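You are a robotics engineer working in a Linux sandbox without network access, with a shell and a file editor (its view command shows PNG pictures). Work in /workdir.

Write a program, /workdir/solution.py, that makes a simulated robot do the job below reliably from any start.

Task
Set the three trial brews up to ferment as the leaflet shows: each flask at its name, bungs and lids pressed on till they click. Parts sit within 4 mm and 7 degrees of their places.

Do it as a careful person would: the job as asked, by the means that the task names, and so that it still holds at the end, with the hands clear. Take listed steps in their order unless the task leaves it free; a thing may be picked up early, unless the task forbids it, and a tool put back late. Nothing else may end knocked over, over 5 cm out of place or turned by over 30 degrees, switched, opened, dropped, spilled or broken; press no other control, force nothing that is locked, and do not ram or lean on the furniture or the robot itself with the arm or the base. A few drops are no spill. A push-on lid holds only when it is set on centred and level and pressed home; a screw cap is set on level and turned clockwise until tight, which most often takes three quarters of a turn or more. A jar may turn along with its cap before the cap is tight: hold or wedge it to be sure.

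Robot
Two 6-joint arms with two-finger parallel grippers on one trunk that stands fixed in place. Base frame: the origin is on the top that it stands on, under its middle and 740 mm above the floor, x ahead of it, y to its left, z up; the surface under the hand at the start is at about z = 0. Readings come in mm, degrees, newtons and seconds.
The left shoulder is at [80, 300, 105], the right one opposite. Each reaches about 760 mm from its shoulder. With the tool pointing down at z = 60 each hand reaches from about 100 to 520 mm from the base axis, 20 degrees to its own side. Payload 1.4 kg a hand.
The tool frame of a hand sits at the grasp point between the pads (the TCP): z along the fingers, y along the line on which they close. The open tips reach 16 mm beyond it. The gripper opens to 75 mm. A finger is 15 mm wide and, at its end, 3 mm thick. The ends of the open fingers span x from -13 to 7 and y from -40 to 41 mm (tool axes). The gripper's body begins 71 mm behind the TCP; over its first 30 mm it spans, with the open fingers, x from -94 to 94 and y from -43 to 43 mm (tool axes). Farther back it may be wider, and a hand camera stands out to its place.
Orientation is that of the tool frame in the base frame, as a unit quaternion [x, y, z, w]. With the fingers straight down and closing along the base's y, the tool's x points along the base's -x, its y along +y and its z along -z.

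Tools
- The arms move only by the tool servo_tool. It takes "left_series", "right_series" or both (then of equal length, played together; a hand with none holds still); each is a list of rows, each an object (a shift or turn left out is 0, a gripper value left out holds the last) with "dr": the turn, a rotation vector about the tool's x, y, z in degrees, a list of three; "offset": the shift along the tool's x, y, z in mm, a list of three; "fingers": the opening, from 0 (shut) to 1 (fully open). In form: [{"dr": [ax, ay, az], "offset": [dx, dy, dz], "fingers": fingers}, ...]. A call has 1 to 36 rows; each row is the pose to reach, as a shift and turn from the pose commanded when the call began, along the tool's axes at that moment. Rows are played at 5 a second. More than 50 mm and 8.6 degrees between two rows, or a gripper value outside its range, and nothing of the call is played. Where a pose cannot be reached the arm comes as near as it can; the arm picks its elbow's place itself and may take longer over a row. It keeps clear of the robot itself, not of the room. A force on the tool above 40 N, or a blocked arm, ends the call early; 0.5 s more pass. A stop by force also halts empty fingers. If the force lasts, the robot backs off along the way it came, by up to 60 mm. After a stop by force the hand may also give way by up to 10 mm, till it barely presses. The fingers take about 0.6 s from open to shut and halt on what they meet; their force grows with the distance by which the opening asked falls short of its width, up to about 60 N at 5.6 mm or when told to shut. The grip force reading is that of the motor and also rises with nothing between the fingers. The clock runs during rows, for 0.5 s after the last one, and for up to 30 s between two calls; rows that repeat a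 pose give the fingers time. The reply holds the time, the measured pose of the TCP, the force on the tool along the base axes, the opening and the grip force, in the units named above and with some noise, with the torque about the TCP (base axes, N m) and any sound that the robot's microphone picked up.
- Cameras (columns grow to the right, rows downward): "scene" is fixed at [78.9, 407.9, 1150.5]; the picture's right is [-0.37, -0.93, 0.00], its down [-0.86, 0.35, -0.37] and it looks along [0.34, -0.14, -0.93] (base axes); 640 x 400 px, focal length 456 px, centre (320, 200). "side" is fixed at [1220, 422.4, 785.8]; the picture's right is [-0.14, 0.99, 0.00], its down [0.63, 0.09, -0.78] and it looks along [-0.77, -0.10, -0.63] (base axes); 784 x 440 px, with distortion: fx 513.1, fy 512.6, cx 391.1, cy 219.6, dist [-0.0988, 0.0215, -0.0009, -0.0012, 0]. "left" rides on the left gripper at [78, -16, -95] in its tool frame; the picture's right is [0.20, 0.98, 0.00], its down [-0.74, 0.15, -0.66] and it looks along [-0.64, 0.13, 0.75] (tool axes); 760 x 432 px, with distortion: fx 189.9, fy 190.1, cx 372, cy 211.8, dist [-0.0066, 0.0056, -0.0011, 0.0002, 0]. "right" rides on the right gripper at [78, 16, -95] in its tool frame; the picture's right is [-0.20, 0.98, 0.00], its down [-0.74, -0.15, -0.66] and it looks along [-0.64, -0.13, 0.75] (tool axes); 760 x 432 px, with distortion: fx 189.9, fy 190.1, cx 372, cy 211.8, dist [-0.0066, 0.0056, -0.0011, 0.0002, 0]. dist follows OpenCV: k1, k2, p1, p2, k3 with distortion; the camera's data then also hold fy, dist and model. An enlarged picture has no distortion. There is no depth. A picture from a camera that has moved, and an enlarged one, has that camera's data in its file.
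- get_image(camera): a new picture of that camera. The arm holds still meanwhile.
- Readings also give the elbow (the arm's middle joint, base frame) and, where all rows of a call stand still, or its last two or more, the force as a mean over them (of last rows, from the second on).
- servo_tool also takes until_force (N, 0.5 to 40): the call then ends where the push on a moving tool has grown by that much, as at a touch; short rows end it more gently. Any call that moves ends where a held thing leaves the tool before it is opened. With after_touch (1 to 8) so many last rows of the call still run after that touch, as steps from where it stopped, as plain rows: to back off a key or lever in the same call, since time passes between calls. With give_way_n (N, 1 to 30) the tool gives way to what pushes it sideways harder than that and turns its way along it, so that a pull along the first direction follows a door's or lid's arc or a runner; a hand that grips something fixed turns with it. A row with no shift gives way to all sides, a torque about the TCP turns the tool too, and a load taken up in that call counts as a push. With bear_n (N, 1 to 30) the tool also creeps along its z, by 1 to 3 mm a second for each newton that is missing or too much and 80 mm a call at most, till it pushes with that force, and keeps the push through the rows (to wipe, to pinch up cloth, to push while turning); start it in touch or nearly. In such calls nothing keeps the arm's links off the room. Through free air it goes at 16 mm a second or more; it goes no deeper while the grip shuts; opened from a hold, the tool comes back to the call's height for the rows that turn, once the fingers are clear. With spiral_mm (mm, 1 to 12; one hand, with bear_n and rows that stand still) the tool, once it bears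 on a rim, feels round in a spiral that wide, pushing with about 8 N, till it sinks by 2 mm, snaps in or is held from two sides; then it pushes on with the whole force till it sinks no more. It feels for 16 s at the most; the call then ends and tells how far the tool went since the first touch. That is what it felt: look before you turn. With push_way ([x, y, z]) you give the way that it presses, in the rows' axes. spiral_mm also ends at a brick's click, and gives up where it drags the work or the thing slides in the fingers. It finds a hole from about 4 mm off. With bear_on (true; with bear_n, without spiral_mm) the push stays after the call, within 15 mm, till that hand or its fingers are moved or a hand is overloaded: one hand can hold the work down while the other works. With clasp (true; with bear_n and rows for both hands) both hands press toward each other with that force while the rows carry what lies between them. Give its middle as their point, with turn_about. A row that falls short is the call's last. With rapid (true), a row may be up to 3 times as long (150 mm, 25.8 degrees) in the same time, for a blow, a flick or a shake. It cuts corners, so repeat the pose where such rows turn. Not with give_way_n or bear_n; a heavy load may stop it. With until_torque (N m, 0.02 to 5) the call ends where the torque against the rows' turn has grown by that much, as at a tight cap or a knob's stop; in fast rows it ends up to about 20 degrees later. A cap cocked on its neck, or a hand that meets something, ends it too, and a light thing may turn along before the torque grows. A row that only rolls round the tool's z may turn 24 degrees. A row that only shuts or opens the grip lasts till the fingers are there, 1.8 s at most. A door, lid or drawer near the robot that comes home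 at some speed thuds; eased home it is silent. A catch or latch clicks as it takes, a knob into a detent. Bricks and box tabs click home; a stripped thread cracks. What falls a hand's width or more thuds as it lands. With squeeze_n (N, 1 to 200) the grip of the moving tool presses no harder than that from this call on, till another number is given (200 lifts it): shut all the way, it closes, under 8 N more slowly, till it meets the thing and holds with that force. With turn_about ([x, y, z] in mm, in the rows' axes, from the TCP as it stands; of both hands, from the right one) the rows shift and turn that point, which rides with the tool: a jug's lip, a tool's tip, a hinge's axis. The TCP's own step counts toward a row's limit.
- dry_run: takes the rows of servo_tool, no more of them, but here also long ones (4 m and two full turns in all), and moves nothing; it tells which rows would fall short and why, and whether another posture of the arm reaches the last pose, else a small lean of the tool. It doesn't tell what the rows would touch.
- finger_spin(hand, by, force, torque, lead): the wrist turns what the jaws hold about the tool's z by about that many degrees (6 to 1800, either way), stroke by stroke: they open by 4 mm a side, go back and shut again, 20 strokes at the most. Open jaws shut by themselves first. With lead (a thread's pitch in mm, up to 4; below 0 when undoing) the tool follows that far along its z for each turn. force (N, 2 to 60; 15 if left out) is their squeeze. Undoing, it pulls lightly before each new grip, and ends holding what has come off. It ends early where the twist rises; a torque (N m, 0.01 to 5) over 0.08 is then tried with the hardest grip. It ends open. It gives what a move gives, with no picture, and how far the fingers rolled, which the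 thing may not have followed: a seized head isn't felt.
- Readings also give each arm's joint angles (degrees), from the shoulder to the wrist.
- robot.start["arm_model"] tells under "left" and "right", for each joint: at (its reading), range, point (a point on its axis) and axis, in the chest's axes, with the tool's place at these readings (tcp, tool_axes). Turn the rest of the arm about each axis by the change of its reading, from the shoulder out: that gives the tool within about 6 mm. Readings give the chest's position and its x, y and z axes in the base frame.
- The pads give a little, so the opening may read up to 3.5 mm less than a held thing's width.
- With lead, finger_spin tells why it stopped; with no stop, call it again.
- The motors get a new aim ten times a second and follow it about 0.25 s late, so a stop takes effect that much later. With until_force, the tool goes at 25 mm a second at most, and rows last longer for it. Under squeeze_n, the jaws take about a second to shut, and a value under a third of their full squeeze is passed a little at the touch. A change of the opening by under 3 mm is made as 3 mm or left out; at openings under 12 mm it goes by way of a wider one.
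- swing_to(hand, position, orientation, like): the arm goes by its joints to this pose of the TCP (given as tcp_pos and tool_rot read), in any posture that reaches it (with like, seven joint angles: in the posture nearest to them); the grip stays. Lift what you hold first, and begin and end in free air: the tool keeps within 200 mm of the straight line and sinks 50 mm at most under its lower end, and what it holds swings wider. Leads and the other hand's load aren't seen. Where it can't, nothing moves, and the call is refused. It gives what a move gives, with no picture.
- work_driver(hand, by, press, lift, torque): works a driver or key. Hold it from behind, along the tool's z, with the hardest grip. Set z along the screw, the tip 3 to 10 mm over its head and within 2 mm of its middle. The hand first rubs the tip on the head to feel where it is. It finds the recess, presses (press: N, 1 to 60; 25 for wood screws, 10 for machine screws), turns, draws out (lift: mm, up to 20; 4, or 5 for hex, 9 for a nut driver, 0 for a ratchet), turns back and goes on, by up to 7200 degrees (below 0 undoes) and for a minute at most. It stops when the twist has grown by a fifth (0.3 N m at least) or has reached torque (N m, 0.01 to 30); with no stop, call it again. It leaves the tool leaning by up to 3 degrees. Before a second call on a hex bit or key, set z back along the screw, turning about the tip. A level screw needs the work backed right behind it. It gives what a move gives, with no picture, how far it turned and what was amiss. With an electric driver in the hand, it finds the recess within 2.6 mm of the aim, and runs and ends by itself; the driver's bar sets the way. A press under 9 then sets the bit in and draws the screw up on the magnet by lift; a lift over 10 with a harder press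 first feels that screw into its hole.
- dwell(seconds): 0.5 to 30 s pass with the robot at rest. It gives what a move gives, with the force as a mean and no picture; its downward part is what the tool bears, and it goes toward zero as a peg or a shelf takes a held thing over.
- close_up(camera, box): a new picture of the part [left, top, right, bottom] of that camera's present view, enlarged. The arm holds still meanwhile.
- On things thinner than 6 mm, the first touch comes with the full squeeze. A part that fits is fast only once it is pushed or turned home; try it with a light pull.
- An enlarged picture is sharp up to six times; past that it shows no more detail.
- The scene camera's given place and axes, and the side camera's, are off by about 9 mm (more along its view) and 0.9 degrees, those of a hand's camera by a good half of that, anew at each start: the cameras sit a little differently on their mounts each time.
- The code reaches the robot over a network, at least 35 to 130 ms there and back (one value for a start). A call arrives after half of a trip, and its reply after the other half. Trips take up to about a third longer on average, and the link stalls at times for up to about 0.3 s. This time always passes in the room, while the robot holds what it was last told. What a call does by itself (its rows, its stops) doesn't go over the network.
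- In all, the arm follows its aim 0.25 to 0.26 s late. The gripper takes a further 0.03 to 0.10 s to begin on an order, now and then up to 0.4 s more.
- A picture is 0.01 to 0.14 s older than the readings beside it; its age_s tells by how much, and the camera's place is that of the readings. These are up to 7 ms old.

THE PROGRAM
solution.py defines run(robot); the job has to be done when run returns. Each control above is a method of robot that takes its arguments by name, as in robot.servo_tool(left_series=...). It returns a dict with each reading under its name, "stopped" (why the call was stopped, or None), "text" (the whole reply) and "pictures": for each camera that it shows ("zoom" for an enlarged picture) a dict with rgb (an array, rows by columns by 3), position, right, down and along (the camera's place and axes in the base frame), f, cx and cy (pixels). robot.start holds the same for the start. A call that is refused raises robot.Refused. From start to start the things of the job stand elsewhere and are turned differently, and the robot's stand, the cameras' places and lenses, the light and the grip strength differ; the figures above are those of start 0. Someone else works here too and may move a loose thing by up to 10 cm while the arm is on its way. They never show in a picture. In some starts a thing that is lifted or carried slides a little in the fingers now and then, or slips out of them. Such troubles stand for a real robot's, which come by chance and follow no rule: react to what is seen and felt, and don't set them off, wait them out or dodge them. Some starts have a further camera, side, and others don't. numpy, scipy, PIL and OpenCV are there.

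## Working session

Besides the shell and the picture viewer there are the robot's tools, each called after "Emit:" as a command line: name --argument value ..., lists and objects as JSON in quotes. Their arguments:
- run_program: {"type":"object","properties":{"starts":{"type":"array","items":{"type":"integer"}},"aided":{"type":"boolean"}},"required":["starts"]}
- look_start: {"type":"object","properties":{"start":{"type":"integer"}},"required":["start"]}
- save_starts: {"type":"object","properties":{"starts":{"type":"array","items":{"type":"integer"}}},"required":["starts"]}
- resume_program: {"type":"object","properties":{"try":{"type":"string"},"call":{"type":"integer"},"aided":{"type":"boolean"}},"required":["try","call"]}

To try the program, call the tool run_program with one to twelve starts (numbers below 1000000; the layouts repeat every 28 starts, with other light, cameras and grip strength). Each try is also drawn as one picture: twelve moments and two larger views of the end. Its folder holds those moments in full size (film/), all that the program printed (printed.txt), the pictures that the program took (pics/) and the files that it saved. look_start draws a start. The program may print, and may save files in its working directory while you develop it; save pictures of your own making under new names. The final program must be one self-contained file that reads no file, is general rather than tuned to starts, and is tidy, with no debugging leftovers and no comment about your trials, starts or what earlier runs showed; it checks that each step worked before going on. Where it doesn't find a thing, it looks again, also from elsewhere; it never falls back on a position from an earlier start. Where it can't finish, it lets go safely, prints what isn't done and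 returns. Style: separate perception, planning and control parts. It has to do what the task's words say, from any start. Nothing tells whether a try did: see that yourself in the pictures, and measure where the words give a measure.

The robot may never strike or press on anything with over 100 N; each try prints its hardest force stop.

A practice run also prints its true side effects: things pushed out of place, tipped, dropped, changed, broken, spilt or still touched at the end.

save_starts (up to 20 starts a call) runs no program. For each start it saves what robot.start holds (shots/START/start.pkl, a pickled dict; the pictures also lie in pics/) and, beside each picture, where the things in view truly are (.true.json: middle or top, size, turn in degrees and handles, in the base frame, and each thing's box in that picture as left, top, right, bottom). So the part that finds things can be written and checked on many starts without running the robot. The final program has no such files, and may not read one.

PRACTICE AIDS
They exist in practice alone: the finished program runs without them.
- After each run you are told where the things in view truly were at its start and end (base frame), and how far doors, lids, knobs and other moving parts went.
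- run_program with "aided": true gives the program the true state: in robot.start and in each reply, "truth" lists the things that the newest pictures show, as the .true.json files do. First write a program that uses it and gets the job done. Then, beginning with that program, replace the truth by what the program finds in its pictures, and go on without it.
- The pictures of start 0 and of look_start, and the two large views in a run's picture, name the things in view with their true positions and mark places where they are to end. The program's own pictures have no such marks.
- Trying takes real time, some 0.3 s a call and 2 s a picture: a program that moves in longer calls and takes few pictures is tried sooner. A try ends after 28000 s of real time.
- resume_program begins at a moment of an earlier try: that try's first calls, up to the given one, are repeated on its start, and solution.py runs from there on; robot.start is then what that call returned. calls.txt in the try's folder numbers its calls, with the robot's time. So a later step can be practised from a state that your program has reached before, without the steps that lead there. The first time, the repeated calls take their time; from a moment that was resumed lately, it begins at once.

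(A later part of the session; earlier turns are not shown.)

View /workdir/out/a.png

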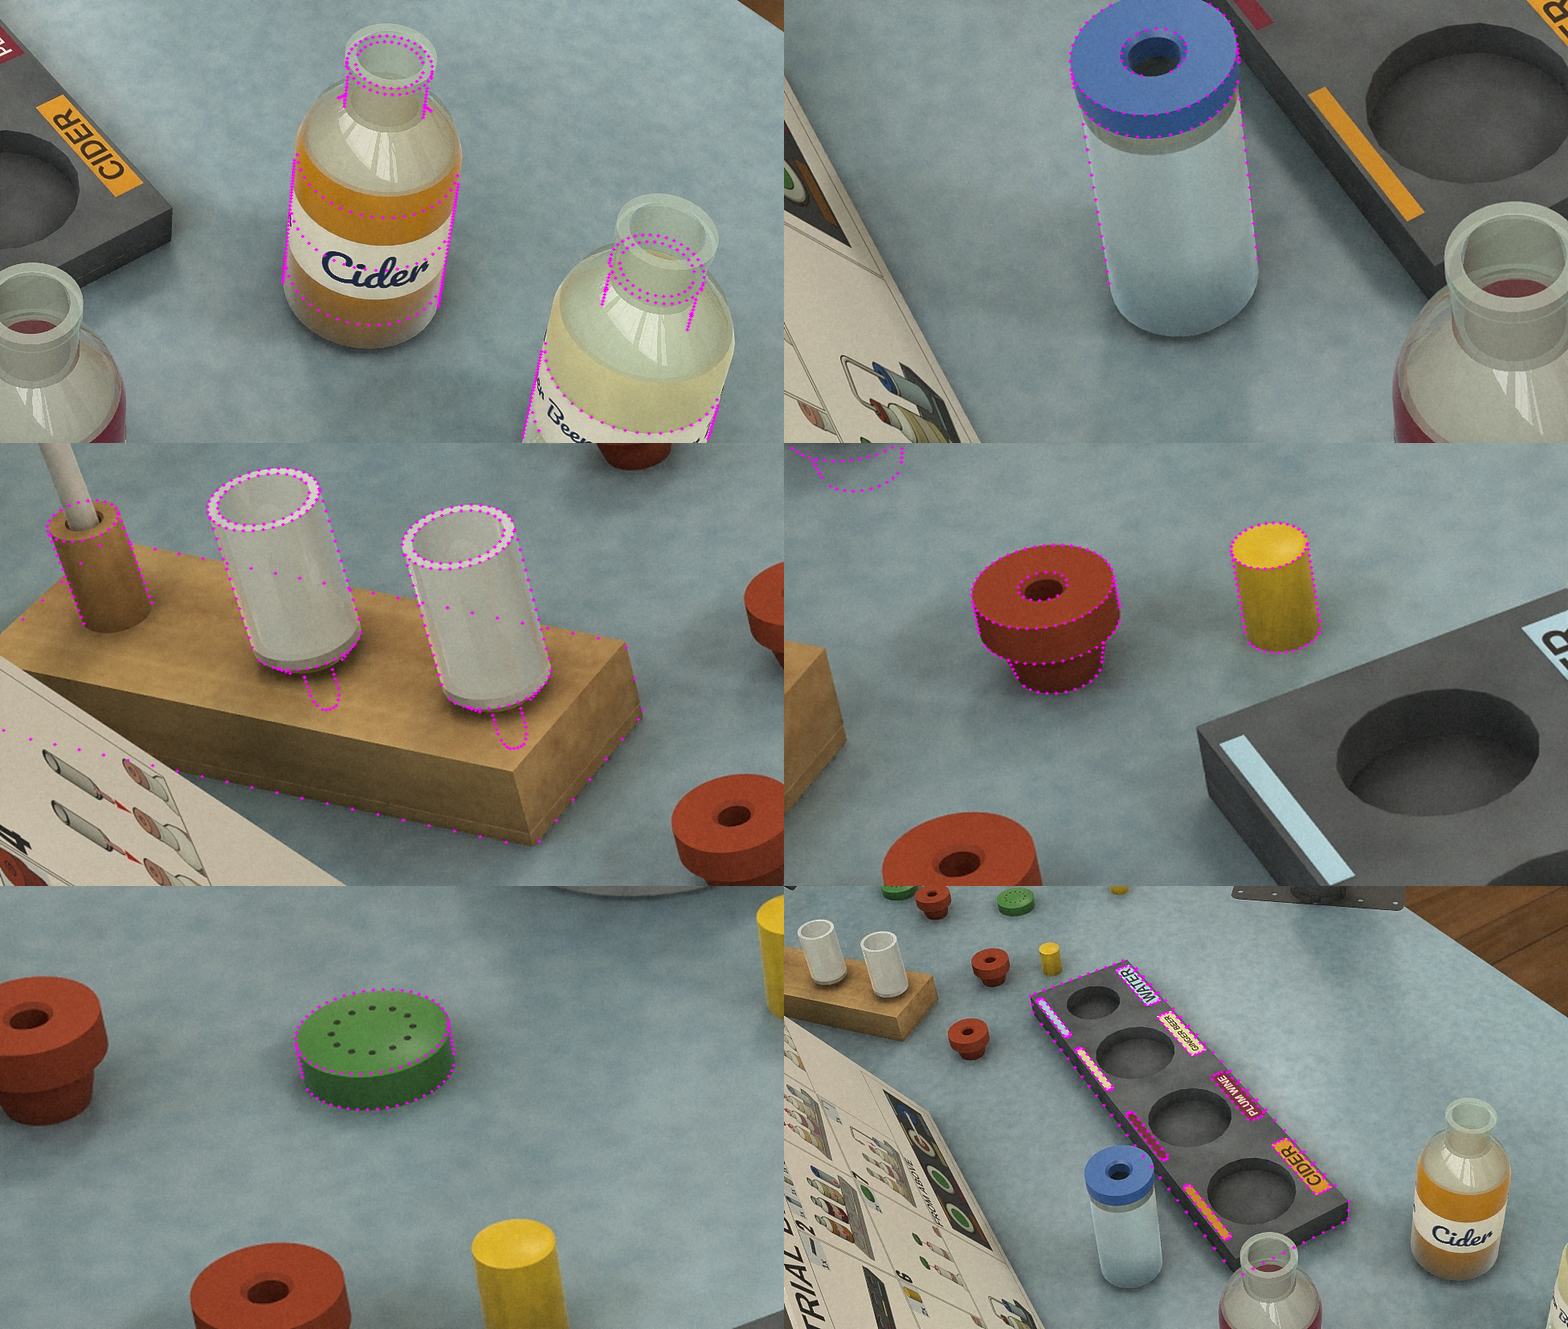

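```bash
cd /workdir; ls -la . src tools runs; cat src/a_base.py
```

```text
.:
total 48
drwxr-xr-x  9 agent agent 4096 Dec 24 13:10 .
drwxr-xr-x 22 root  root  4096 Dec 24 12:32 ..
drwxr-xr-x  2 agent agent 4096 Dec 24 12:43 out
drwxr-xr-x  2 agent agent 4096 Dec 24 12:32 pics
drwxr-xr-x  8 agent agent 4096 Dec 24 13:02 runs
drwxr-xr-x 30 agent agent 4096 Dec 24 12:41 shots
-rw-r--r--  1 agent agent 7465 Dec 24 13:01 solution.py
drwxr-xr-x  2 agent agent 4096 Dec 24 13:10 src
drwxr-xr-x  3 agent agent 4096 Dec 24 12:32 start0
drwxr-xr-x  2 agent agent 4096 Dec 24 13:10 tools

runs:
total 32
drwxr-xr-x 8 agent agent 4096 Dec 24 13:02 .
drwxr-xr-x 9 agent agent 4096 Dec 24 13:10 ..
drwxr-xr-x 4 agent agent 4096 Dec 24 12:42 003_start0
drwxr-xr-x 4 agent agent 4096 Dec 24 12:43 004_start0
drwxr-xr-x 3 agent agent 4096 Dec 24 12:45 005_start27
drwxr-xr-x 4 agent agent 4096 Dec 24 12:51 006_start0
drwxr-xr-x 4 agent agent 4096 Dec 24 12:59 007_start0
drwxr-xr-x 4 agent agent 4096 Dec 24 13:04 008_start0

src:
total 44
drwxr-xr-x 2 agent agent  4096 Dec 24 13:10 .
drwxr-xr-x 9 agent agent  4096 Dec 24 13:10 ..
-rw-r--r-- 1 agent agent  7103 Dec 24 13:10 a_base.py
-rw-r--r-- 1 agent agent 14456 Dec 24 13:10 b_shapes.py
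-rw-r--r-- 1 agent agent 10725 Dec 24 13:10 c_edges.py

tools:
total 60
drwxr-xr-x 2 agent agent 4096 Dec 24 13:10 .
drwxr-xr-x 9 agent agent 4096 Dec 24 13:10 ..
-rw-r--r-- 1 agent agent  941 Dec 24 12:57 cam.py
-rw-r--r-- 1 agent agent 1851 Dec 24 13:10 dev.py
-rw-r--r-- 1 agent agent 1427 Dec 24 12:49 e1.py
-rw-r--r-- 1 agent agent 2426 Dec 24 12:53 e2.py
-rw-r--r-- 1 agent agent 2779 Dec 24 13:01 e3.py
-rw-r--r-- 1 agent agent 2921 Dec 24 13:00 fitarm.py
-rw-r--r-- 1 agent agent 3991 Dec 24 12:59 fitstand.py
-rw-r--r-- 1 agent agent 1272 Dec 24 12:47 k0.py
-rw-r--r-- 1 agent agent 2034 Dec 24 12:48 kin.py
-rw-r--r-- 1 agent agent 2652 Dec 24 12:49 lab.py
-rw-r--r-- 1 agent agent  500 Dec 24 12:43 mont.py
-rw-r--r-- 1 agent agent  738 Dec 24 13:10 t1.py
-rw-r--r-- 1 agent agent  419 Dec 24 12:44 truth.py
"""Sets up the three trial brews as the leaflet shows.

Parts of this file:
  MODEL       frames, the arm's kinematics and the shapes of the things
  PERCEPTION  finding things in pictures, and a filter that calibrates arm and cameras from them
  PLANNING    grips and collision-free ways
  CONTROL     moving the soft arm exactly, and pressing with it
  TASK        the leaflet's steps, each checked before the next

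Lengths are in mm and angles in radians, unless a name says otherwise.
"""
import itertools

import cv2
import numpy as np
from scipy.ndimage import gaussian_filter1d
from scipy.spatial import ConvexHull
from scipy.spatial.transform import Rotation

DEG = np.pi / 180
UP = np.array([0.0, 0.0, 1.0])


class Failure(Exception):
    """A step that can't be done as things stand."""


# ======================================================================================
# MODEL: frames
# ======================================================================================

def unit(v):
    return v / np.maximum(np.linalg.norm(v, axis=-1, keepdims=True), 1e-9)


def wrap(angle):
    return (angle + np.pi) % (2 * np.pi) - np.pi


def turn(axis, angle):
    """Rotation matrices about x, y or z (axis 0, 1, 2), for any shape of angle."""
    c, s = np.cos(angle), np.sin(angle)
    i, j = (axis + 1) % 3, (axis + 2) % 3
    out = np.zeros(np.shape(angle) + (3, 3))
    out[..., axis, axis] = 1
    out[..., i, i] = out[..., j, j] = c
    out[..., j, i] = s
    out[..., i, j] = -s
    return out


def frame(position=(0, 0, 0), rotation=np.eye(3)):
    out = np.zeros(np.broadcast_shapes(np.shape(position)[:-1], rotation.shape[:-2]) + (4, 4))
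    out[..., :3, :3], out[..., :3, 3], out[..., 3, 3] = rotation, position, 1
    return out


def upright(position, yaw=0.0):
    return frame(position, turn(2, yaw))


def inverse(pose):
    return frame(-pose[:3, :3].T @ pose[:3, 3], pose[:3, :3].T)


def apply(pose, points):
    return np.asarray(points, float) @ pose[:3, :3].T + pose[:3, 3]


def shifted(pose, shift):
    return frame(pose[:3, 3] + shift, pose[:3, :3])


def twist_to_frame(twist):
    return frame(twist[:3], cv2.Rodrigues(np.array(twist[3:], float))[0])


def frame_to_twist(pose):
    return np.r_[pose[:3, 3], Rotation.from_matrix(pose[:3, :3]).as_rotvec()]


def yaw_of(pose):
    return np.arctan2(pose[1, 0], pose[0, 0])


def tilt_of(pose):
    return np.arccos(np.clip(pose[2, 2], -1, 1))


def cross_matrix(v):
    return np.array([[0, -v[2], v[1]], [v[2], 0, -v[0]], [-v[1], v[0], 0]])


def adjoint(pose):
    """Carries a small twist from the axes of pose into those of its parent."""
    out = np.zeros((6, 6))
    out[:3, :3] = out[3:, 3:] = pose[:3, :3]
    out[:3, 3:] = cross_matrix(pose[:3, 3]) @ pose[:3, :3]
    return out


# ======================================================================================
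# MODEL: the arm
# ======================================================================================

TOOL_DOWN = np.diag([-1.0, 1.0, -1.0])


def tool_rotation(heading, pitch):
    """Fingers closing level, leaning out from straight down by pitch towards heading."""
    return turn(2, heading) @ turn(1, -np.asarray(pitch)) @ TOOL_DOWN


class Kinematics:
    """One arm. Joints are counted from the posture with the upper arm up and the tool down."""

    AXES = (2, 1, 1, 1, 0, 2)
    LINKS = np.array([[20, 0, 105], [0, 0, 264], [245, 0, 60], [0, 0, -74], [0, 0, 0], [-44, 0, -166.3]])
    MASSES = ((1, (0, 0, 132), 1.47), (2, (122, 0, 54), 0.98), (3, (0, 0, -50), 0.47),
              (4, (0, 0, -10), 0.4), (5, (0, 0, -70), 0.7))
    STIFFNESS = np.array([80.0, 80, 80, 10, 10, 10])                 # N m per radian
    FRICTION = np.array([0.35, 0.65, 0.65, 0.65, 0.5, 0.5]) * DEG    # lag that starts a joint

    def __init__(self, side):
        self.side = side
        self.sign = 1 if side == "left" else -1
        self.base = np.array([60.0, 300 * self.sign, 0])
        self.low = np.array([-160.5 - 12.5 * self.sign, -88, -88, -178, -88, -118]) * DEG
        self.high = np.array([160.5 - 12.5 * self.sign, 118, 85, -2, 88, 118]) * DEG

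    def from_reading(self, angles):
        a, s = angles, self.sign
        return np.array([-s * a[0], a[1], a[3] - 90, a[4] - 90, s * (a[5] - 90), s * a[6]]) * DEG

    def links(self, q):
        """Origins and rotations of the six links, and the TCP, for any batch of postures."""
        q = np.asarray(q, float)
        origin, rotation = np.broadcast_to(self.base, q.shape[:-1] + (3,)), np.eye(3)
        origins, rotations = [], []
        for j, axis in enumerate(self.AXES):
            rotation = rotation @ turn(axis, q[..., j])
            origins.append(origin)
            rotations.append(rotation)
            origin = origin + rotation @ self.LINKS[j]
        return np.stack(origins, -2), np.stack(rotations, -3), origin

    def forward(self, q):
        _, rotations, tcp = self.links(q)
        return frame(tcp, rotations[..., 5, :, :] @ TOOL_DOWN)

    def jacobian(self, q):
        """The TCP's shift and turn in base axes for each joint."""
        origins, rotations, tcp = self.links(q)
        axes = rotations[np.arange(6), :, self.AXES]
        return np.vstack([np.cross(axes, tcp - origins).T, axes.T])

    def gravity_torque(self, q):
        origins, rotations, _ = self.links(q)
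        axes = rotations[np.arange(6), :, self.AXES]
        torque = np.zeros(6)
        for link, centre, mass in self.MASSES:
            arms = origins[link] + rotations[link] @ centre - origins[:link + 1]
            torque[:link + 1] -= 9.81e-3 * mass * (axes[:link + 1] * np.cross(arms, UP)).sum(1)
        return torque

    def inverse(self, pose):
        """Elbow-up postures for any batch of poses; NaN where the pose is too far."""
        flange = pose[..., :3, :3] @ TOOL_DOWN
        wrist = pose[..., :3, 3] - flange @ self.LINKS[5] - self.base
        bearing = np.arctan2(wrist[..., 1], wrist[..., 0])
        rest = turn(2, -bearing) @ flange
        pitch = np.arctan2(rest[..., 0, 2], rest[..., 2, 2])
        swing = np.arcsin(np.clip(-rest[..., 1, 2], -1, 1))
        roll = np.arctan2(rest[..., 1, 0], rest[..., 1, 1])
        upper, fore, drop = self.LINKS[1, 2], np.linalg.norm(self.LINKS[2]), -self.LINKS[3, 2]
        out = np.hypot(wrist[..., 0], wrist[..., 1]) - self.LINKS[0, 0] + drop * np.sin(pitch)
        height = wrist[..., 2] - self.LINKS[0, 2] + drop * np.cos(pitch)
        cosine = (out ** 2 + height ** 2 - upper ** 2 - fore ** 2) / (2 * upper * fore)
        bend = np.arccos(np.where(np.abs(cosine) <= 1, cosine, np.nan))
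        shoulder = np.arctan2(out, height) - np.arctan2(fore * np.sin(bend), upper + fore * np.cos(bend))
        elbow = bend - np.arctan2(self.LINKS[2, 0], self.LINKS[2, 2])
        return np.stack([bearing, shoulder, elbow, pitch - shoulder - elbow, swing, roll], -1)

    def room(self, q):
        """How far the nearest joint is from its limit; below 0 if the posture can't be had."""
        return np.nan_to_num(np.minimum(q - self.low, self.high - q), nan=-1.0).min(-1)
```

```bash
cd /workdir; cat src/b_shapes.py; cat src/c_edges.py
```

```text
# ======================================================================================
# MODEL: the things
# ======================================================================================

# Colour under neutral light, how far its hue may stray, and the least share of its saturation.
MATERIALS = {
    "any": ((128, 128, 128), 9.0, 1.0),
    "table": ((135, 160, 178), 0.035, 0.3),
    "red": ((165, 62, 44), 0.06, 0.6),
    "yellow": ((210, 178, 42), 0.06, 0.45),
    "green": ((66, 138, 66), 0.05, 0.45),
    "blue": ((70, 108, 185), 0.05, 0.6),
    "cider": ((195, 128, 30), 0.06, 0.5),
    "plum": ((112, 32, 56), 0.07, 0.45),
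    "ginger": ((192, 186, 138), 0.035, 0.5),
    "water": ((160, 192, 215), 0.04, 0.3),
    "paper": ((214, 208, 188), 0.035, 0.2),
    "white": ((192, 190, 185), 0.04, 0.0),
    "wood": ((178, 134, 76), 0.045, 0.6),
    "dark": ((78, 80, 84), 0.05, 0.0),
}
MATERIAL_INDEX = {name: i for i, name in enumerate(MATERIALS)}
ANY = MATERIAL_INDEX["any"]


class Outline:
    """Samples of a thing's edges in its own axes.

    Each has a point, a tangent, a direction into the face that is seen beside it, that face's
    material, the material on the other side (ANY for the background) and whether it is seen.
    """

    FIELDS = ("points", "tangents", "inward", "inner", "outer", "seen")

    def __init__(self, points, tangents, inward, inner, outer, seen):
        count = len(points)
        self.points = np.asarray(points, float)
        self.tangents = np.broadcast_to(tangents, (count, 3))
        self.inward = np.broadcast_to(inward, (count, 3))
        self.inner = np.broadcast_to(inner, count)
        self.outer = np.broadcast_to(outer, count)
        self.seen = np.broadcast_to(seen, count)

    @classmethod
    def join(cls, outlines):
        return cls(*(np.concatenate([getattr(o, name) for o in outlines]) for name in cls.FIELDS))

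    def pick(self, mask):
        return Outline(*(getattr(self, name)[mask] for name in self.FIELDS))


class Hull:
    """A convex solid, as the planes round some points."""

    def __init__(self, corners, planes=None):
        self.corners = np.asarray(corners, float)
        if planes is None:
            planes = np.unique(ConvexHull(self.corners).equations.round(5), axis=0)
        self.planes = planes

    def moved(self, pose):
        normals = self.planes[:, :3] @ pose[:3, :3].T
        return Hull(apply(pose, self.corners), np.c_[normals, self.planes[:, 3] - normals @ pose[:3, 3]])

    def distance(self, points):
        """Distance from outside; a little short of the truth beside edges."""
        return (points @ self.planes[:, :3].T + self.planes[:, 3]).max(-1)

    def hides(self, points, eye, margin=0.0):
        """Whether the solid, grown by margin, lies between each point and the eye."""
        start = self.planes[:, :3] @ eye + self.planes[:, 3] - margin
        slope = (points - eye) @ self.planes[:, :3].T
        cut = -start / np.where(np.abs(slope) < 1e-9, 1e-9, slope)
        enter = np.where(slope < 0, cut, 0).max(1)
        leave = np.where(slope >= 0, cut, 1).min(1)
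        return enter < leave


def box_hull(low, high):
    return Hull(list(itertools.product(*zip(low, high))))


def round_hull(rings, centre=(0, 0)):
    angles = np.arange(16) * np.pi / 8
    return Hull([(centre[0] + r * np.cos(a), centre[1] + r * np.sin(a), z) for r, z in rings for a in angles])


class Lathe:
    """A turned shape. Each row is (radius, height, material of the face that follows, use).

    The rows run from the bottom outwards, up, and inwards. In use, "o" says that the ring at
    the row is a usable edge and "|" that the face after it has a usable silhouette.
    """

    def __init__(self, rows, centre=(0, 0), step=3.0):
        self.profile = np.array([row[:2] for row in rows], float)
        self.materials = [MATERIAL_INDEX[row[2]] for row in rows]
        self.uses = [row[3] for row in rows]
        self.centre = np.array([*centre, 0.0])
        self.counts = [int(np.clip(2 * np.pi * r / step, 16, 48)) for r in self.profile[:, 0]]
        lengths = np.linalg.norm(np.diff(self.profile, axis=0), axis=1)
        self.side_counts = np.clip(lengths / (0.6 * step), 2, 14).astype(int)

    def outline(self, eye):
        eye = eye - self.centre
        along = unit(np.diff(self.profile, axis=0))
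        parts = [self._ring(i, along, eye) for i, use in enumerate(self.uses) if "o" in use]
        parts += [self._sides(i, along[i], eye) for i, use in enumerate(self.uses) if "|" in use]
        out = Outline.join(parts)
        out.seen = out.seen & ~self._hides(out.points, eye)
        out.points = out.points + self.centre
        return out

    @staticmethod
    def _spun(vector, angles):
        return np.c_[vector[..., 0] * np.cos(angles), vector[..., 0] * np.sin(angles), vector[..., 1] + 0 * angles]

    def _ring(self, i, along, eye):
        angles = np.arange(self.counts[i]) * 2 * np.pi / self.counts[i]
        points = self._spun(self.profile[i], angles)
        sight = unit(eye - points)
        before, after = ((self._spun(np.array([along[k, 1], -along[k, 0]]), angles) * sight).sum(1)
                         for k in (i - 1, i))
        use_after = after > before
        inward = np.where(use_after[:, None], self._spun(along[i], angles), self._spun(-along[i - 1], angles))
        inner = np.where(use_after, self.materials[i], self.materials[i - 1])
        other = np.where(use_after, self.materials[i - 1], self.materials[i])
        lesser = np.minimum(before, after)
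        seen = (np.maximum(before, after) > 0.15) & ((lesser < 0) | (lesser > 0.08))
        tangents = np.c_[-np.sin(angles), np.cos(angles), 0 * angles]
        return Outline(points, tangents, inward, inner, np.where(lesser > 0, other, ANY), seen)

    def _sides(self, i, along, eye):
        share = np.tile((np.arange(self.side_counts[i]) + 0.5) / self.side_counts[i], 2)
        spots = self.profile[i] + share[:, None] * (self.profile[i + 1] - self.profile[i])
        cosine = (spots[:, 0] + along[0] / along[1] * (eye[2] - spots[:, 1])) / max(np.hypot(*eye[:2]), 1e-6)
        hand = np.repeat([-1, 1], self.side_counts[i])
        angles = np.arctan2(eye[1], eye[0]) + hand * np.arccos(np.clip(cosine, -1, 1))
        inward = self._spun(np.array([-along[1], along[0]]), angles)
        return Outline(self._spun(spots, angles), self._spun(along, angles), inward,
                       self.materials[i], ANY, np.abs(cosine) < 0.9)

    def _hides(self, points, eye):
        outer = self.profile[:np.argmax(self.profile[:, 1]) + 1]
        rays = points[:, None] + np.geomspace(1, 160, 36)[:, None] * unit(eye - points)[:, None]
        radius = np.interp(rays[..., 2], outer[:, 1] + 1e-6 * np.arange(len(outer)), outer[:, 0], 0, 0)
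        return (np.hypot(rays[..., 0], rays[..., 1]) < radius - 0.4).any(1)


class Block:
    """A box that stands on the table."""

    def __init__(self, size, material, step=10.0):
        self.half = np.array(size, float) / 2
        self.material = MATERIAL_INDEX[material]
        self.counts = [int(np.clip(length / step, 3, 24)) for length in size]

    def outline(self, eye):
        axes, middle, parts = np.eye(3), UP * self.half[2], []
        for k, s, t in itertools.product(range(3), (-1, 1), (-1, 1)):
            a, b = s * axes[(k + 1) % 3], t * axes[(k + 2) % 3]
            run = np.linspace(-0.9, 0.9, self.counts[k])[:, None] * axes[k]
            points = middle + (a + b + run) * self.half
            on_a, on_b = unit(eye - points) @ a, unit(eye - points) @ b
            seen = (np.maximum(on_a, on_b) > 0.15) & (np.minimum(on_a, on_b) < 0)
            inward = np.where((on_a > on_b)[:, None], -b, -a)
            parts.append(Outline(points, axes[k], inward, self.material, ANY, seen))
        return Outline.join(parts)


class Patch:
    """A coloured rectangle on a level, dark face."""

    def __init__(self, centre, half, material):
        self.centre, self.half = np.array(centre, float), np.array([*half, 0.0])
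        self.material = MATERIAL_INDEX[material]

    def outline(self, eye):
        axes, parts = np.eye(3), []
        for (k, count, reach), s in itertools.product(((0, 8, 0.9), (1, 3, 0.5)), (-1, 1)):
            run = np.linspace(-reach, reach, count)[:, None] * axes[k]
            points = self.centre + (s * axes[1 - k] + run) * self.half
            parts.append(Outline(points, axes[k], -s * axes[1 - k], self.material, MATERIAL_INDEX["dark"],
                                 unit(eye - points)[:, 2] > 0.2))
        return Outline.join(parts)


class Pipe:
    """A pipe bent into an upside-down U in the x-z plane, with its long leg on the z axis."""

    def __init__(self, radius, span, top, bend, short_end):
        self.sizes = np.array([radius, span, top, bend, short_end], float)

    def centre_line(self):
        _, span, top, bend, short_end = self.sizes
        arc = np.linspace(0, np.pi / 2, 6)
        line = [(0, z) for z in np.linspace(3, top - bend - 4, 30)]
        line += [(bend - bend * np.cos(a), top - bend + bend * np.sin(a)) for a in arc]
        line += [(x, top) for x in np.linspace(bend + 4, span - bend - 4, 14)]
        line += [(span - bend + bend * np.sin(a), top - bend + bend * np.cos(a)) for a in arc]
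        line += [(span, z) for z in np.linspace(top - bend - 3, short_end + 2, 7)]
        return np.insert(np.array(line), 1, 0, axis=1)

    def outline(self, eye):
        line = self.centre_line()
        tangents = unit(np.gradient(line, axis=0))
        across = np.cross(tangents, unit(eye - line))
        seen = np.linalg.norm(across, axis=1) > 0.35
        return Outline.join([Outline(line + s * self.sizes[0] * unit(across), tangents, -s * unit(across),
                                     MATERIAL_INDEX["white"], ANY, seen) for s in (-1, 1)])


class Shape:
    """What a kind of thing looks like (pieces) and the room that it takes (hulls)."""

    def __init__(self, pieces, hulls):
        self.pieces, self.hulls = pieces, hulls
        self.corners = np.concatenate([hull.corners for hull in hulls])
        self.middle = (self.corners.min(0) + self.corners.max(0)) / 2
        self.height = self.corners[:, 2].max()

    def outline(self, eye):
        return Outline.join([piece.outline(eye) for piece in self.pieces])


BREWS = ("cider", "plum", "ginger")
WELLS = {"cider": (-145, 6, 6), "plum": (-40, 6, 6), "ginger": (65, 6, 6), "water": (155, 6, 6)}
STAND_TOP = 24.0
CUP_SEATS = ((-75, 0, 10), (-5, 0, 10))
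TUBE_SEAT = (70, 0, 5)
TUBE_SPAN = 90.0


def flask_shape(liquid):
    return Shape([Lathe([(0, 0, liquid, ""), (33, 0, liquid, ""), (35.3, 3, liquid, ""), (35.3, 12, liquid, "|"),
                         (35.3, 32, "paper", "o|"), (35.3, 68, liquid, "o|"), (35.3, 94, liquid, ""),
                         (34.5, 100, "any", "o"), (32, 108, "any", "|"), (16.6, 127, "any", "|"),
                         (16.6, 150, "any", ""), (17.6, 150, "any", "|"), (17.6, 155, "any", "o"),
                         (14, 155, "any", "o"), (14, 130, "any", "")])],
                 [round_hull([(36, 0), (36, 103), (17, 128)]), round_hull([(18, 128), (18, 155)])])


def stand_shape():
    pieces = [Block((400, 110, STAND_TOP), "dark")]
    for name, (x, _, _) in WELLS.items():
        pieces += [Patch((x, -43.6, STAND_TOP), (35.1, 8.2), name), Patch((x, 50, STAND_TOP), (34.2, 3.6), name)]
    return Shape(pieces, [box_hull((-200, -55, 0), (200, 55, STAND_TOP))])


SHAPES = {
    "stand": stand_shape(),
    **{name: flask_shape(name) for name in BREWS},
    "water": Shape([Lathe([(0, 0, "any", ""), (24.5, 0, "any", ""), (24.5, 8, "any", "|"), (24.5, 92, "any", ""),
                           (24.5, 105, "blue", ""), (25.5, 105, "blue", "o|"), (25.5, 115, "blue", "o"),
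                           (10, 115, "blue", "o"), (7.7, 112.7, "blue", "")])],
                   [round_hull([(26, 0), (26, 115)])]),
    "bung": Shape([Lathe([(0, 0, "red", ""), (11.5, 0, "red", "o|"), (13.3, 8, "red", "|"), (13.5, 16, "red", ""),
                          (19, 16, "red", "o|"), (19, 28, "red", "o"), (6.5, 28, "red", "o"), (5.2, 26.7, "red", "")],
                         step=2.5)],
                  [round_hull([(12, 0), (14, 16)]), round_hull([(19, 16), (19, 28)])]),
    "float": Shape([Lathe([(0, 0, "yellow", ""), (10.5, 0, "yellow", "o|"), (10.5, 30, "yellow", "o"),
                           (0, 30, "yellow", "")], step=2.0)],
                   [round_hull([(10.5, 0), (10.5, 30)])]),
    "lid": Shape([Lathe([(0, 0, "green", ""), (21, 0, "green", "o|"), (21, 12, "green", "o"), (0, 12, "green", "")],
                        step=2.5)],
                 [round_hull([(21, 0), (21, 12)])]),
    "cup": Shape([Lathe([(0, 0, "white", ""), (3.2, 0, "white", "o|"), (4.5, 4, "white", "|"), (4.5, 20, "white", ""),
                         (10, 20, "any", "|"), (17, 28, "white", "o|"), (17, 84, "white", "o"),
                         (14, 84, "white", "o"), (14, 30, "white", "")])],
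                 [round_hull([(4.5, 0), (4.5, 20)]), round_hull([(10, 20), (17, 28), (17, 84)])]),
    "holder": Shape([Block((200, 70, 30), "wood"),
                     Lathe([(0, 30, "wood", ""), (11, 30, "wood", "|"), (11, 70, "wood", "o"), (6, 70, "wood", "")],
                           TUBE_SEAT[:2])],
                    [box_hull((-100, -35, 0), (100, 35, 30)), round_hull([(11, 30), (11, 70)], TUBE_SEAT[:2])]),
    "tube": Shape([Pipe(4.6, TUBE_SPAN, 161, 14, 126),
                   Lathe([(0, 106, "white", ""), (3.2, 106, "white", "o|"), (4.5, 110, "white", "|"),
                          (4.5, 122, "white", ""), (7.5, 122, "white", "o|"), (7.5, 125, "white", "o"),
                          (4.6, 125, "white", "")], (TUBE_SPAN, 0))],
                  [round_hull([(5, 0), (5, 160)]), box_hull((-5, -5, 154), (TUBE_SPAN + 5, 5, 166)),
                   round_hull([(5, 106), (7.5, 123), (5, 160)], (TUBE_SPAN, 0))]),
    "leaflet": Shape([], [Hull([(x, y, z) for x in (-210, 210) for y, z in ((-97, 0), (97, 0), (-3, 265), (3, 265))])]),
}


def finger_hulls(opening):
    """The two fingers and the gripper's body in tool axes."""
    outline = ((7, 16, 3), (-8, 16, 3), (7, -71, 27), (-55, -71, 27), (-94, -71, 20), (-94, -62, 14))
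    hulls = [Hull([(x, s * (opening / 2 + y), z) for x, z, thick in outline for y in (0, thick)]) for s in (-1, 1)]
    return hulls + [box_hull((-94, -56, -105), (4, 56, -68))]


# ======================================================================================
# PERCEPTION: fitting a shape's edges to a picture
# ======================================================================================

class Picture:
    """A picture with its lens. Its pose is the one that the robot reports."""

    def __init__(self, data, balance=np.ones(3)):
        self.rgb = np.asarray(data["rgb"], np.float32) * np.float32(balance)
        self.size = np.array(self.rgb.shape[1::-1])
        self.focal = np.array([data["f"], data.get("fy", data["f"])], float)
        self.centre = np.array([data["cx"], data["cy"]], float) - 0.5
        self.distortion = data.get("dist")
        axes = np.array([data["right"], data["down"], data["along"]], float).T
        self.pose = frame(data["position"], Rotation.from_matrix(axes).as_matrix())

    def project(self, points):
        """Pixels of points given in the camera's axes."""
        depth = np.maximum(points[..., 2], 1.0)
        x, y = np.clip(points[..., 0] / depth, -4, 4), np.clip(points[..., 1] / depth, -4, 4)
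        if self.distortion is not None:
            k1, k2, p1, p2, k3 = self.distortion
            r = np.minimum(x * x + y * y, 6.0)
            gain = 1 + r * (k1 + r * (k2 + r * k3))
            x, y = (x * gain + 2 * p1 * x * y + p2 * (r + 2 * x * x),
                    y * gain + 2 * p2 * x * y + p1 * (r + 2 * y * y))
        return np.stack([x, y], -1) * self.focal + self.centre

    def contains(self, points, border=3):
        pixels = self.project(points)
        return (points[..., 2] > 15) & (pixels > border).all(-1) & (pixels < self.size - 1 - border).all(-1)

    def colours(self, pixels, image=None):
        flat = np.float32(pixels).reshape(-1, pixels.shape[-2], 2)
        image = self.rgb if image is None else image
        rows = [cv2.remap(image, flat[i:i + 30000], None, cv2.INTER_LINEAR, borderMode=cv2.BORDER_REPLICATE)
                for i in range(0, len(flat), 30000)]
        return np.concatenate(rows).reshape(pixels.shape[:-1] + image.shape[2:])


def chroma(rgb):
    red, green, blue = rgb[..., 0], rgb[..., 1], rgb[..., 2]
    return np.stack([red - green, (red + green) / 2 - blue], -1) / (red + green + blue + 20)[..., None]


MATERIAL_CHROMA = chroma(np.array([m[0] for m in MATERIALS.values()], float))
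MATERIAL_SPREAD, MATERIAL_PALE = np.array([m[1:] for m in MATERIALS.values()]).T


def likeness(rgb, material):
    """From 0 to 1: how well colours suit a material, in any brightness."""
    hue, want = chroma(rgb), MATERIAL_CHROMA[material]
    share = (hue * want).sum(-1) / ((want * want).sum(-1) + 1e-9)
    miss = hue - np.clip(share, MATERIAL_PALE[material], 1.5)[..., None] * want
    return 1 / (1 + ((miss * miss).sum(-1) / MATERIAL_SPREAD[material] ** 2) ** 2)


class Profiles:
    """The edges that a picture has across each sample of an outline, and how the pose moves them."""

    def __init__(self, picture, outline, pose, spread, widest):
        """pose: the thing in the camera's axes; spread: a root of that pose's covariance."""
        points = apply(pose, outline.points)
        pixels = picture.project(points)
        slopes = np.stack([picture.project(points + 0.05 * axis) - pixels for axis in pose[:3, :3].T], -1) / 0.05
        tangents = unit(np.einsum("nij,nj->ni", slopes, outline.tangents))
        normals = tangents[:, ::-1] * (-1, 1)
        normals *= np.where(np.einsum("ni,nij,nj->n", normals, slopes, outline.inward) < 0, -1, 1)[:, None]
        shifts = np.einsum("ni,nij->nj", normals, slopes)
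        self.pixels, self.normals = pixels, normals
        self.jacobian = np.c_[shifts, np.cross(outline.points, shifts)]
        self.scale = np.median(np.linalg.norm(slopes, 2, axis=(1, 2)))       # pixels per mm
        self.sigma = np.linalg.norm(self.jacobian @ spread, axis=1)
        self.reach = int(np.clip(3.3 * np.percentile(self.sigma, 85) + 5, 6, widest))
        self.grain = float(np.clip(0.22 * self.scale, 0.7, 1.6))
        self._find_edges(picture, outline, tangents)

    def _find_edges(self, picture, outline, tangents):
        gap = int(round(2.2 * self.grain))
        steps = np.arange(-self.reach - gap, self.reach + gap + 1.0)
        lines = self.pixels[:, None] + steps[:, None] * self.normals[:, None]
        beside = np.linspace(-1, 1, 5) * np.clip(0.7 * self.scale, 1, 4)
        strips = np.mean([picture.colours(lines + b * tangents[:, None]) for b in beside], axis=0)
        slope = np.linalg.norm(gaussian_filter1d(strips, self.grain, axis=1, order=1), axis=2) * 2.5 * self.grain
        smooth = gaussian_filter1d(strips, 0.7 * self.grain, axis=1)
        inner, outer = smooth[:, 2 * gap:], smooth[:, :-2 * gap]
        count = slope.shape[1]
        left, middle, right = (slope[:, gap + k:count - gap + k] for k in (-1, 0, 1))
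        peak = (middle > left) & (middle >= right) & (middle > 3)
        self.offsets = steps[gap:-gap] + np.where(peak, (left - right) / (2 * (left - 2 * middle + right) - 1e-6), 0)
        own, other = outline.inner[:, None], outline.outer[:, None]
        suits = likeness(inner, own) * np.where(other == ANY, 1, 0.2 + 0.8 * likeness(outer, other))
        stands_out = np.where((other == ANY) & (MATERIAL_PALE[own] > 0.4) & (own != ANY),
                              1 - 0.75 * likeness(outer, own), 1)
        contrast = middle ** 2 / (middle ** 2 + np.where(own == ANY, 9.0, 12.0) ** 2)
        inside = ((lines[:, gap:-gap] > gap) & (lines[:, gap:-gap] < picture.size - 1 - gap)).all(-1)
        self.strength = peak * inside * contrast * suits * stands_out

    def scores(self, moves, width):
        """How well each row of edge shifts meets edges, judged at a width in pixels."""
        heat = np.zeros_like(self.strength)
        for k in range(-int(2.5 * width), int(2.5 * width) + 1):
            heat = np.maximum(heat, np.roll(self.strength, k, axis=1) * np.exp(-0.5 * (k / width) ** 2))
        heat[:, [0, -1]] = 0
        columns = np.clip(np.rint(moves).astype(int) + self.reach, 0, 2 * self.reach)
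        return np.log(0.15 + heat)[np.arange(len(heat)), columns].mean(1)

    def nearest(self, moves, width):
        """The best edge near each shifted sample: its offset and its weight."""
        weights = self.strength * np.exp(-0.5 * ((self.offsets - moves[:, None]) / width) ** 2)
        rows, best = np.arange(len(moves)), weights.argmax(1)
        return self.offsets[rows, best], weights[rows, best]


class Sighting:
    """A thing's pose in a camera's axes as the picture alone has it: pose, twist and information."""

    def __init__(self, pose, twist, information, quality, count):
        self.pose, self.twist, self.information = pose, twist, information
        self.quality, self.count = quality, count


class EdgeFit:
    """Looks for a shape near an expected pose, within that pose's covariance."""

    EVIDENCE = 40.0      # how many independent edge samples a thing is worth
    FEWEST = 14

    def __init__(self, picture, shape, expected, covariance, hidden, rng):
        """hidden(points) tells which points, in the camera's axes, lie behind something else."""
        self.picture, self.shape, self.expected, self.hidden, self.rng = picture, shape, expected, hidden, rng
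        values, vectors = np.linalg.eigh(covariance)
        self.spread = vectors * np.sqrt(np.maximum(values, 1e-12))

    def pose_at(self, guess):
        return self.expected @ twist_to_frame(self.spread @ guess)

    def profiles(self, guess, widest):
        pose = self.pose_at(guess)
        outline = self.shape.outline(inverse(pose)[:3, 3])
        outline = outline.pick(outline.seen & self.picture.contains(apply(pose, outline.points)))
        if len(outline.points) >= self.FEWEST:
            outline = outline.pick(~self.hidden(apply(pose, outline.points)))
        if len(outline.points) < self.FEWEST:
            return None
        return Profiles(self.picture, outline, pose, self.spread, widest)

    def search(self, profiles):
        """A few distinct guesses at which many edges meet."""
        effect = profiles.jacobian @ self.spread
        guesses = np.vstack([np.zeros(6), 1.3 * self.rng.standard_normal((3000, 6))])
        width = max(0.3 * np.median(profiles.sigma), profiles.grain)
        gram = effect.T @ effect / len(effect)
        while True:
            scores = self.EVIDENCE * profiles.scores(guesses @ effect.T, width) - 0.5 * (guesses ** 2).sum(1)
            leaders = self._distinct(guesses[np.argsort(-scores)[:300]], effect, width, 12)
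            if width <= profiles.grain:
                return self._distinct(leaders, effect, 3 * width, 4)
            scatter = np.linalg.cholesky(np.linalg.inv(3 * gram / width ** 2 + 3 * np.eye(6)))
            guesses = np.repeat(leaders, 120, axis=0)
            guesses = np.vstack([leaders, guesses + self.rng.standard_normal(guesses.shape) @ scatter.T])
            width = max(0.6 * width, profiles.grain)

    @staticmethod
    def _distinct(guesses, effect, apart, most):
        moves, kept = guesses @ effect.T, []
        free = np.ones(len(guesses), bool)
        while free.any() and len(kept) < most:
            kept.append(int(np.argmax(free)))
            free &= np.sqrt(((moves - moves[kept[-1]]) ** 2).mean(1)) > apart
        return guesses[kept]

    def refine(self, guess):
        """Pulls a guess onto the edges near it; gives its score and the sighting."""
        for widths in ((4, 3, 2), (2, 1.5, 1.2, 1.2)):
            profiles = self.profiles(guess, 16)
            if profiles is None:
                return -np.inf, None
            effect, origin = profiles.jacobian @ self.spread, guess
            noise = np.hypot(0.35, 0.12 * profiles.scale)
            for width in widths:
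                offsets, found = profiles.nearest(effect @ (guess - origin), width * profiles.grain)
                weights = found * min(1, self.EVIDENCE / max(found.sum(), 1)) / noise ** 2
                gram = (effect.T * weights) @ effect
                guess = np.linalg.solve(gram + np.eye(6), (effect.T * weights) @ offsets + gram @ origin)
        information = (profiles.jacobian.T * weights) @ profiles.jacobian
        twist = np.linalg.lstsq(information, (profiles.jacobian.T * weights) @ offsets, rcond=1e-9)[0]
        score = self.EVIDENCE * np.log(0.15 + found).mean() - 0.5 * guess @ guess
        return score, Sighting(self.pose_at(origin), twist, information, found.mean(), len(found))

    def best(self):
        profiles = self.profiles(np.zeros(6), 150)
        if profiles is None:
            return None
        return max((self.refine(guess) for guess in self.search(profiles)), key=lambda fit: fit[0])[1]
```

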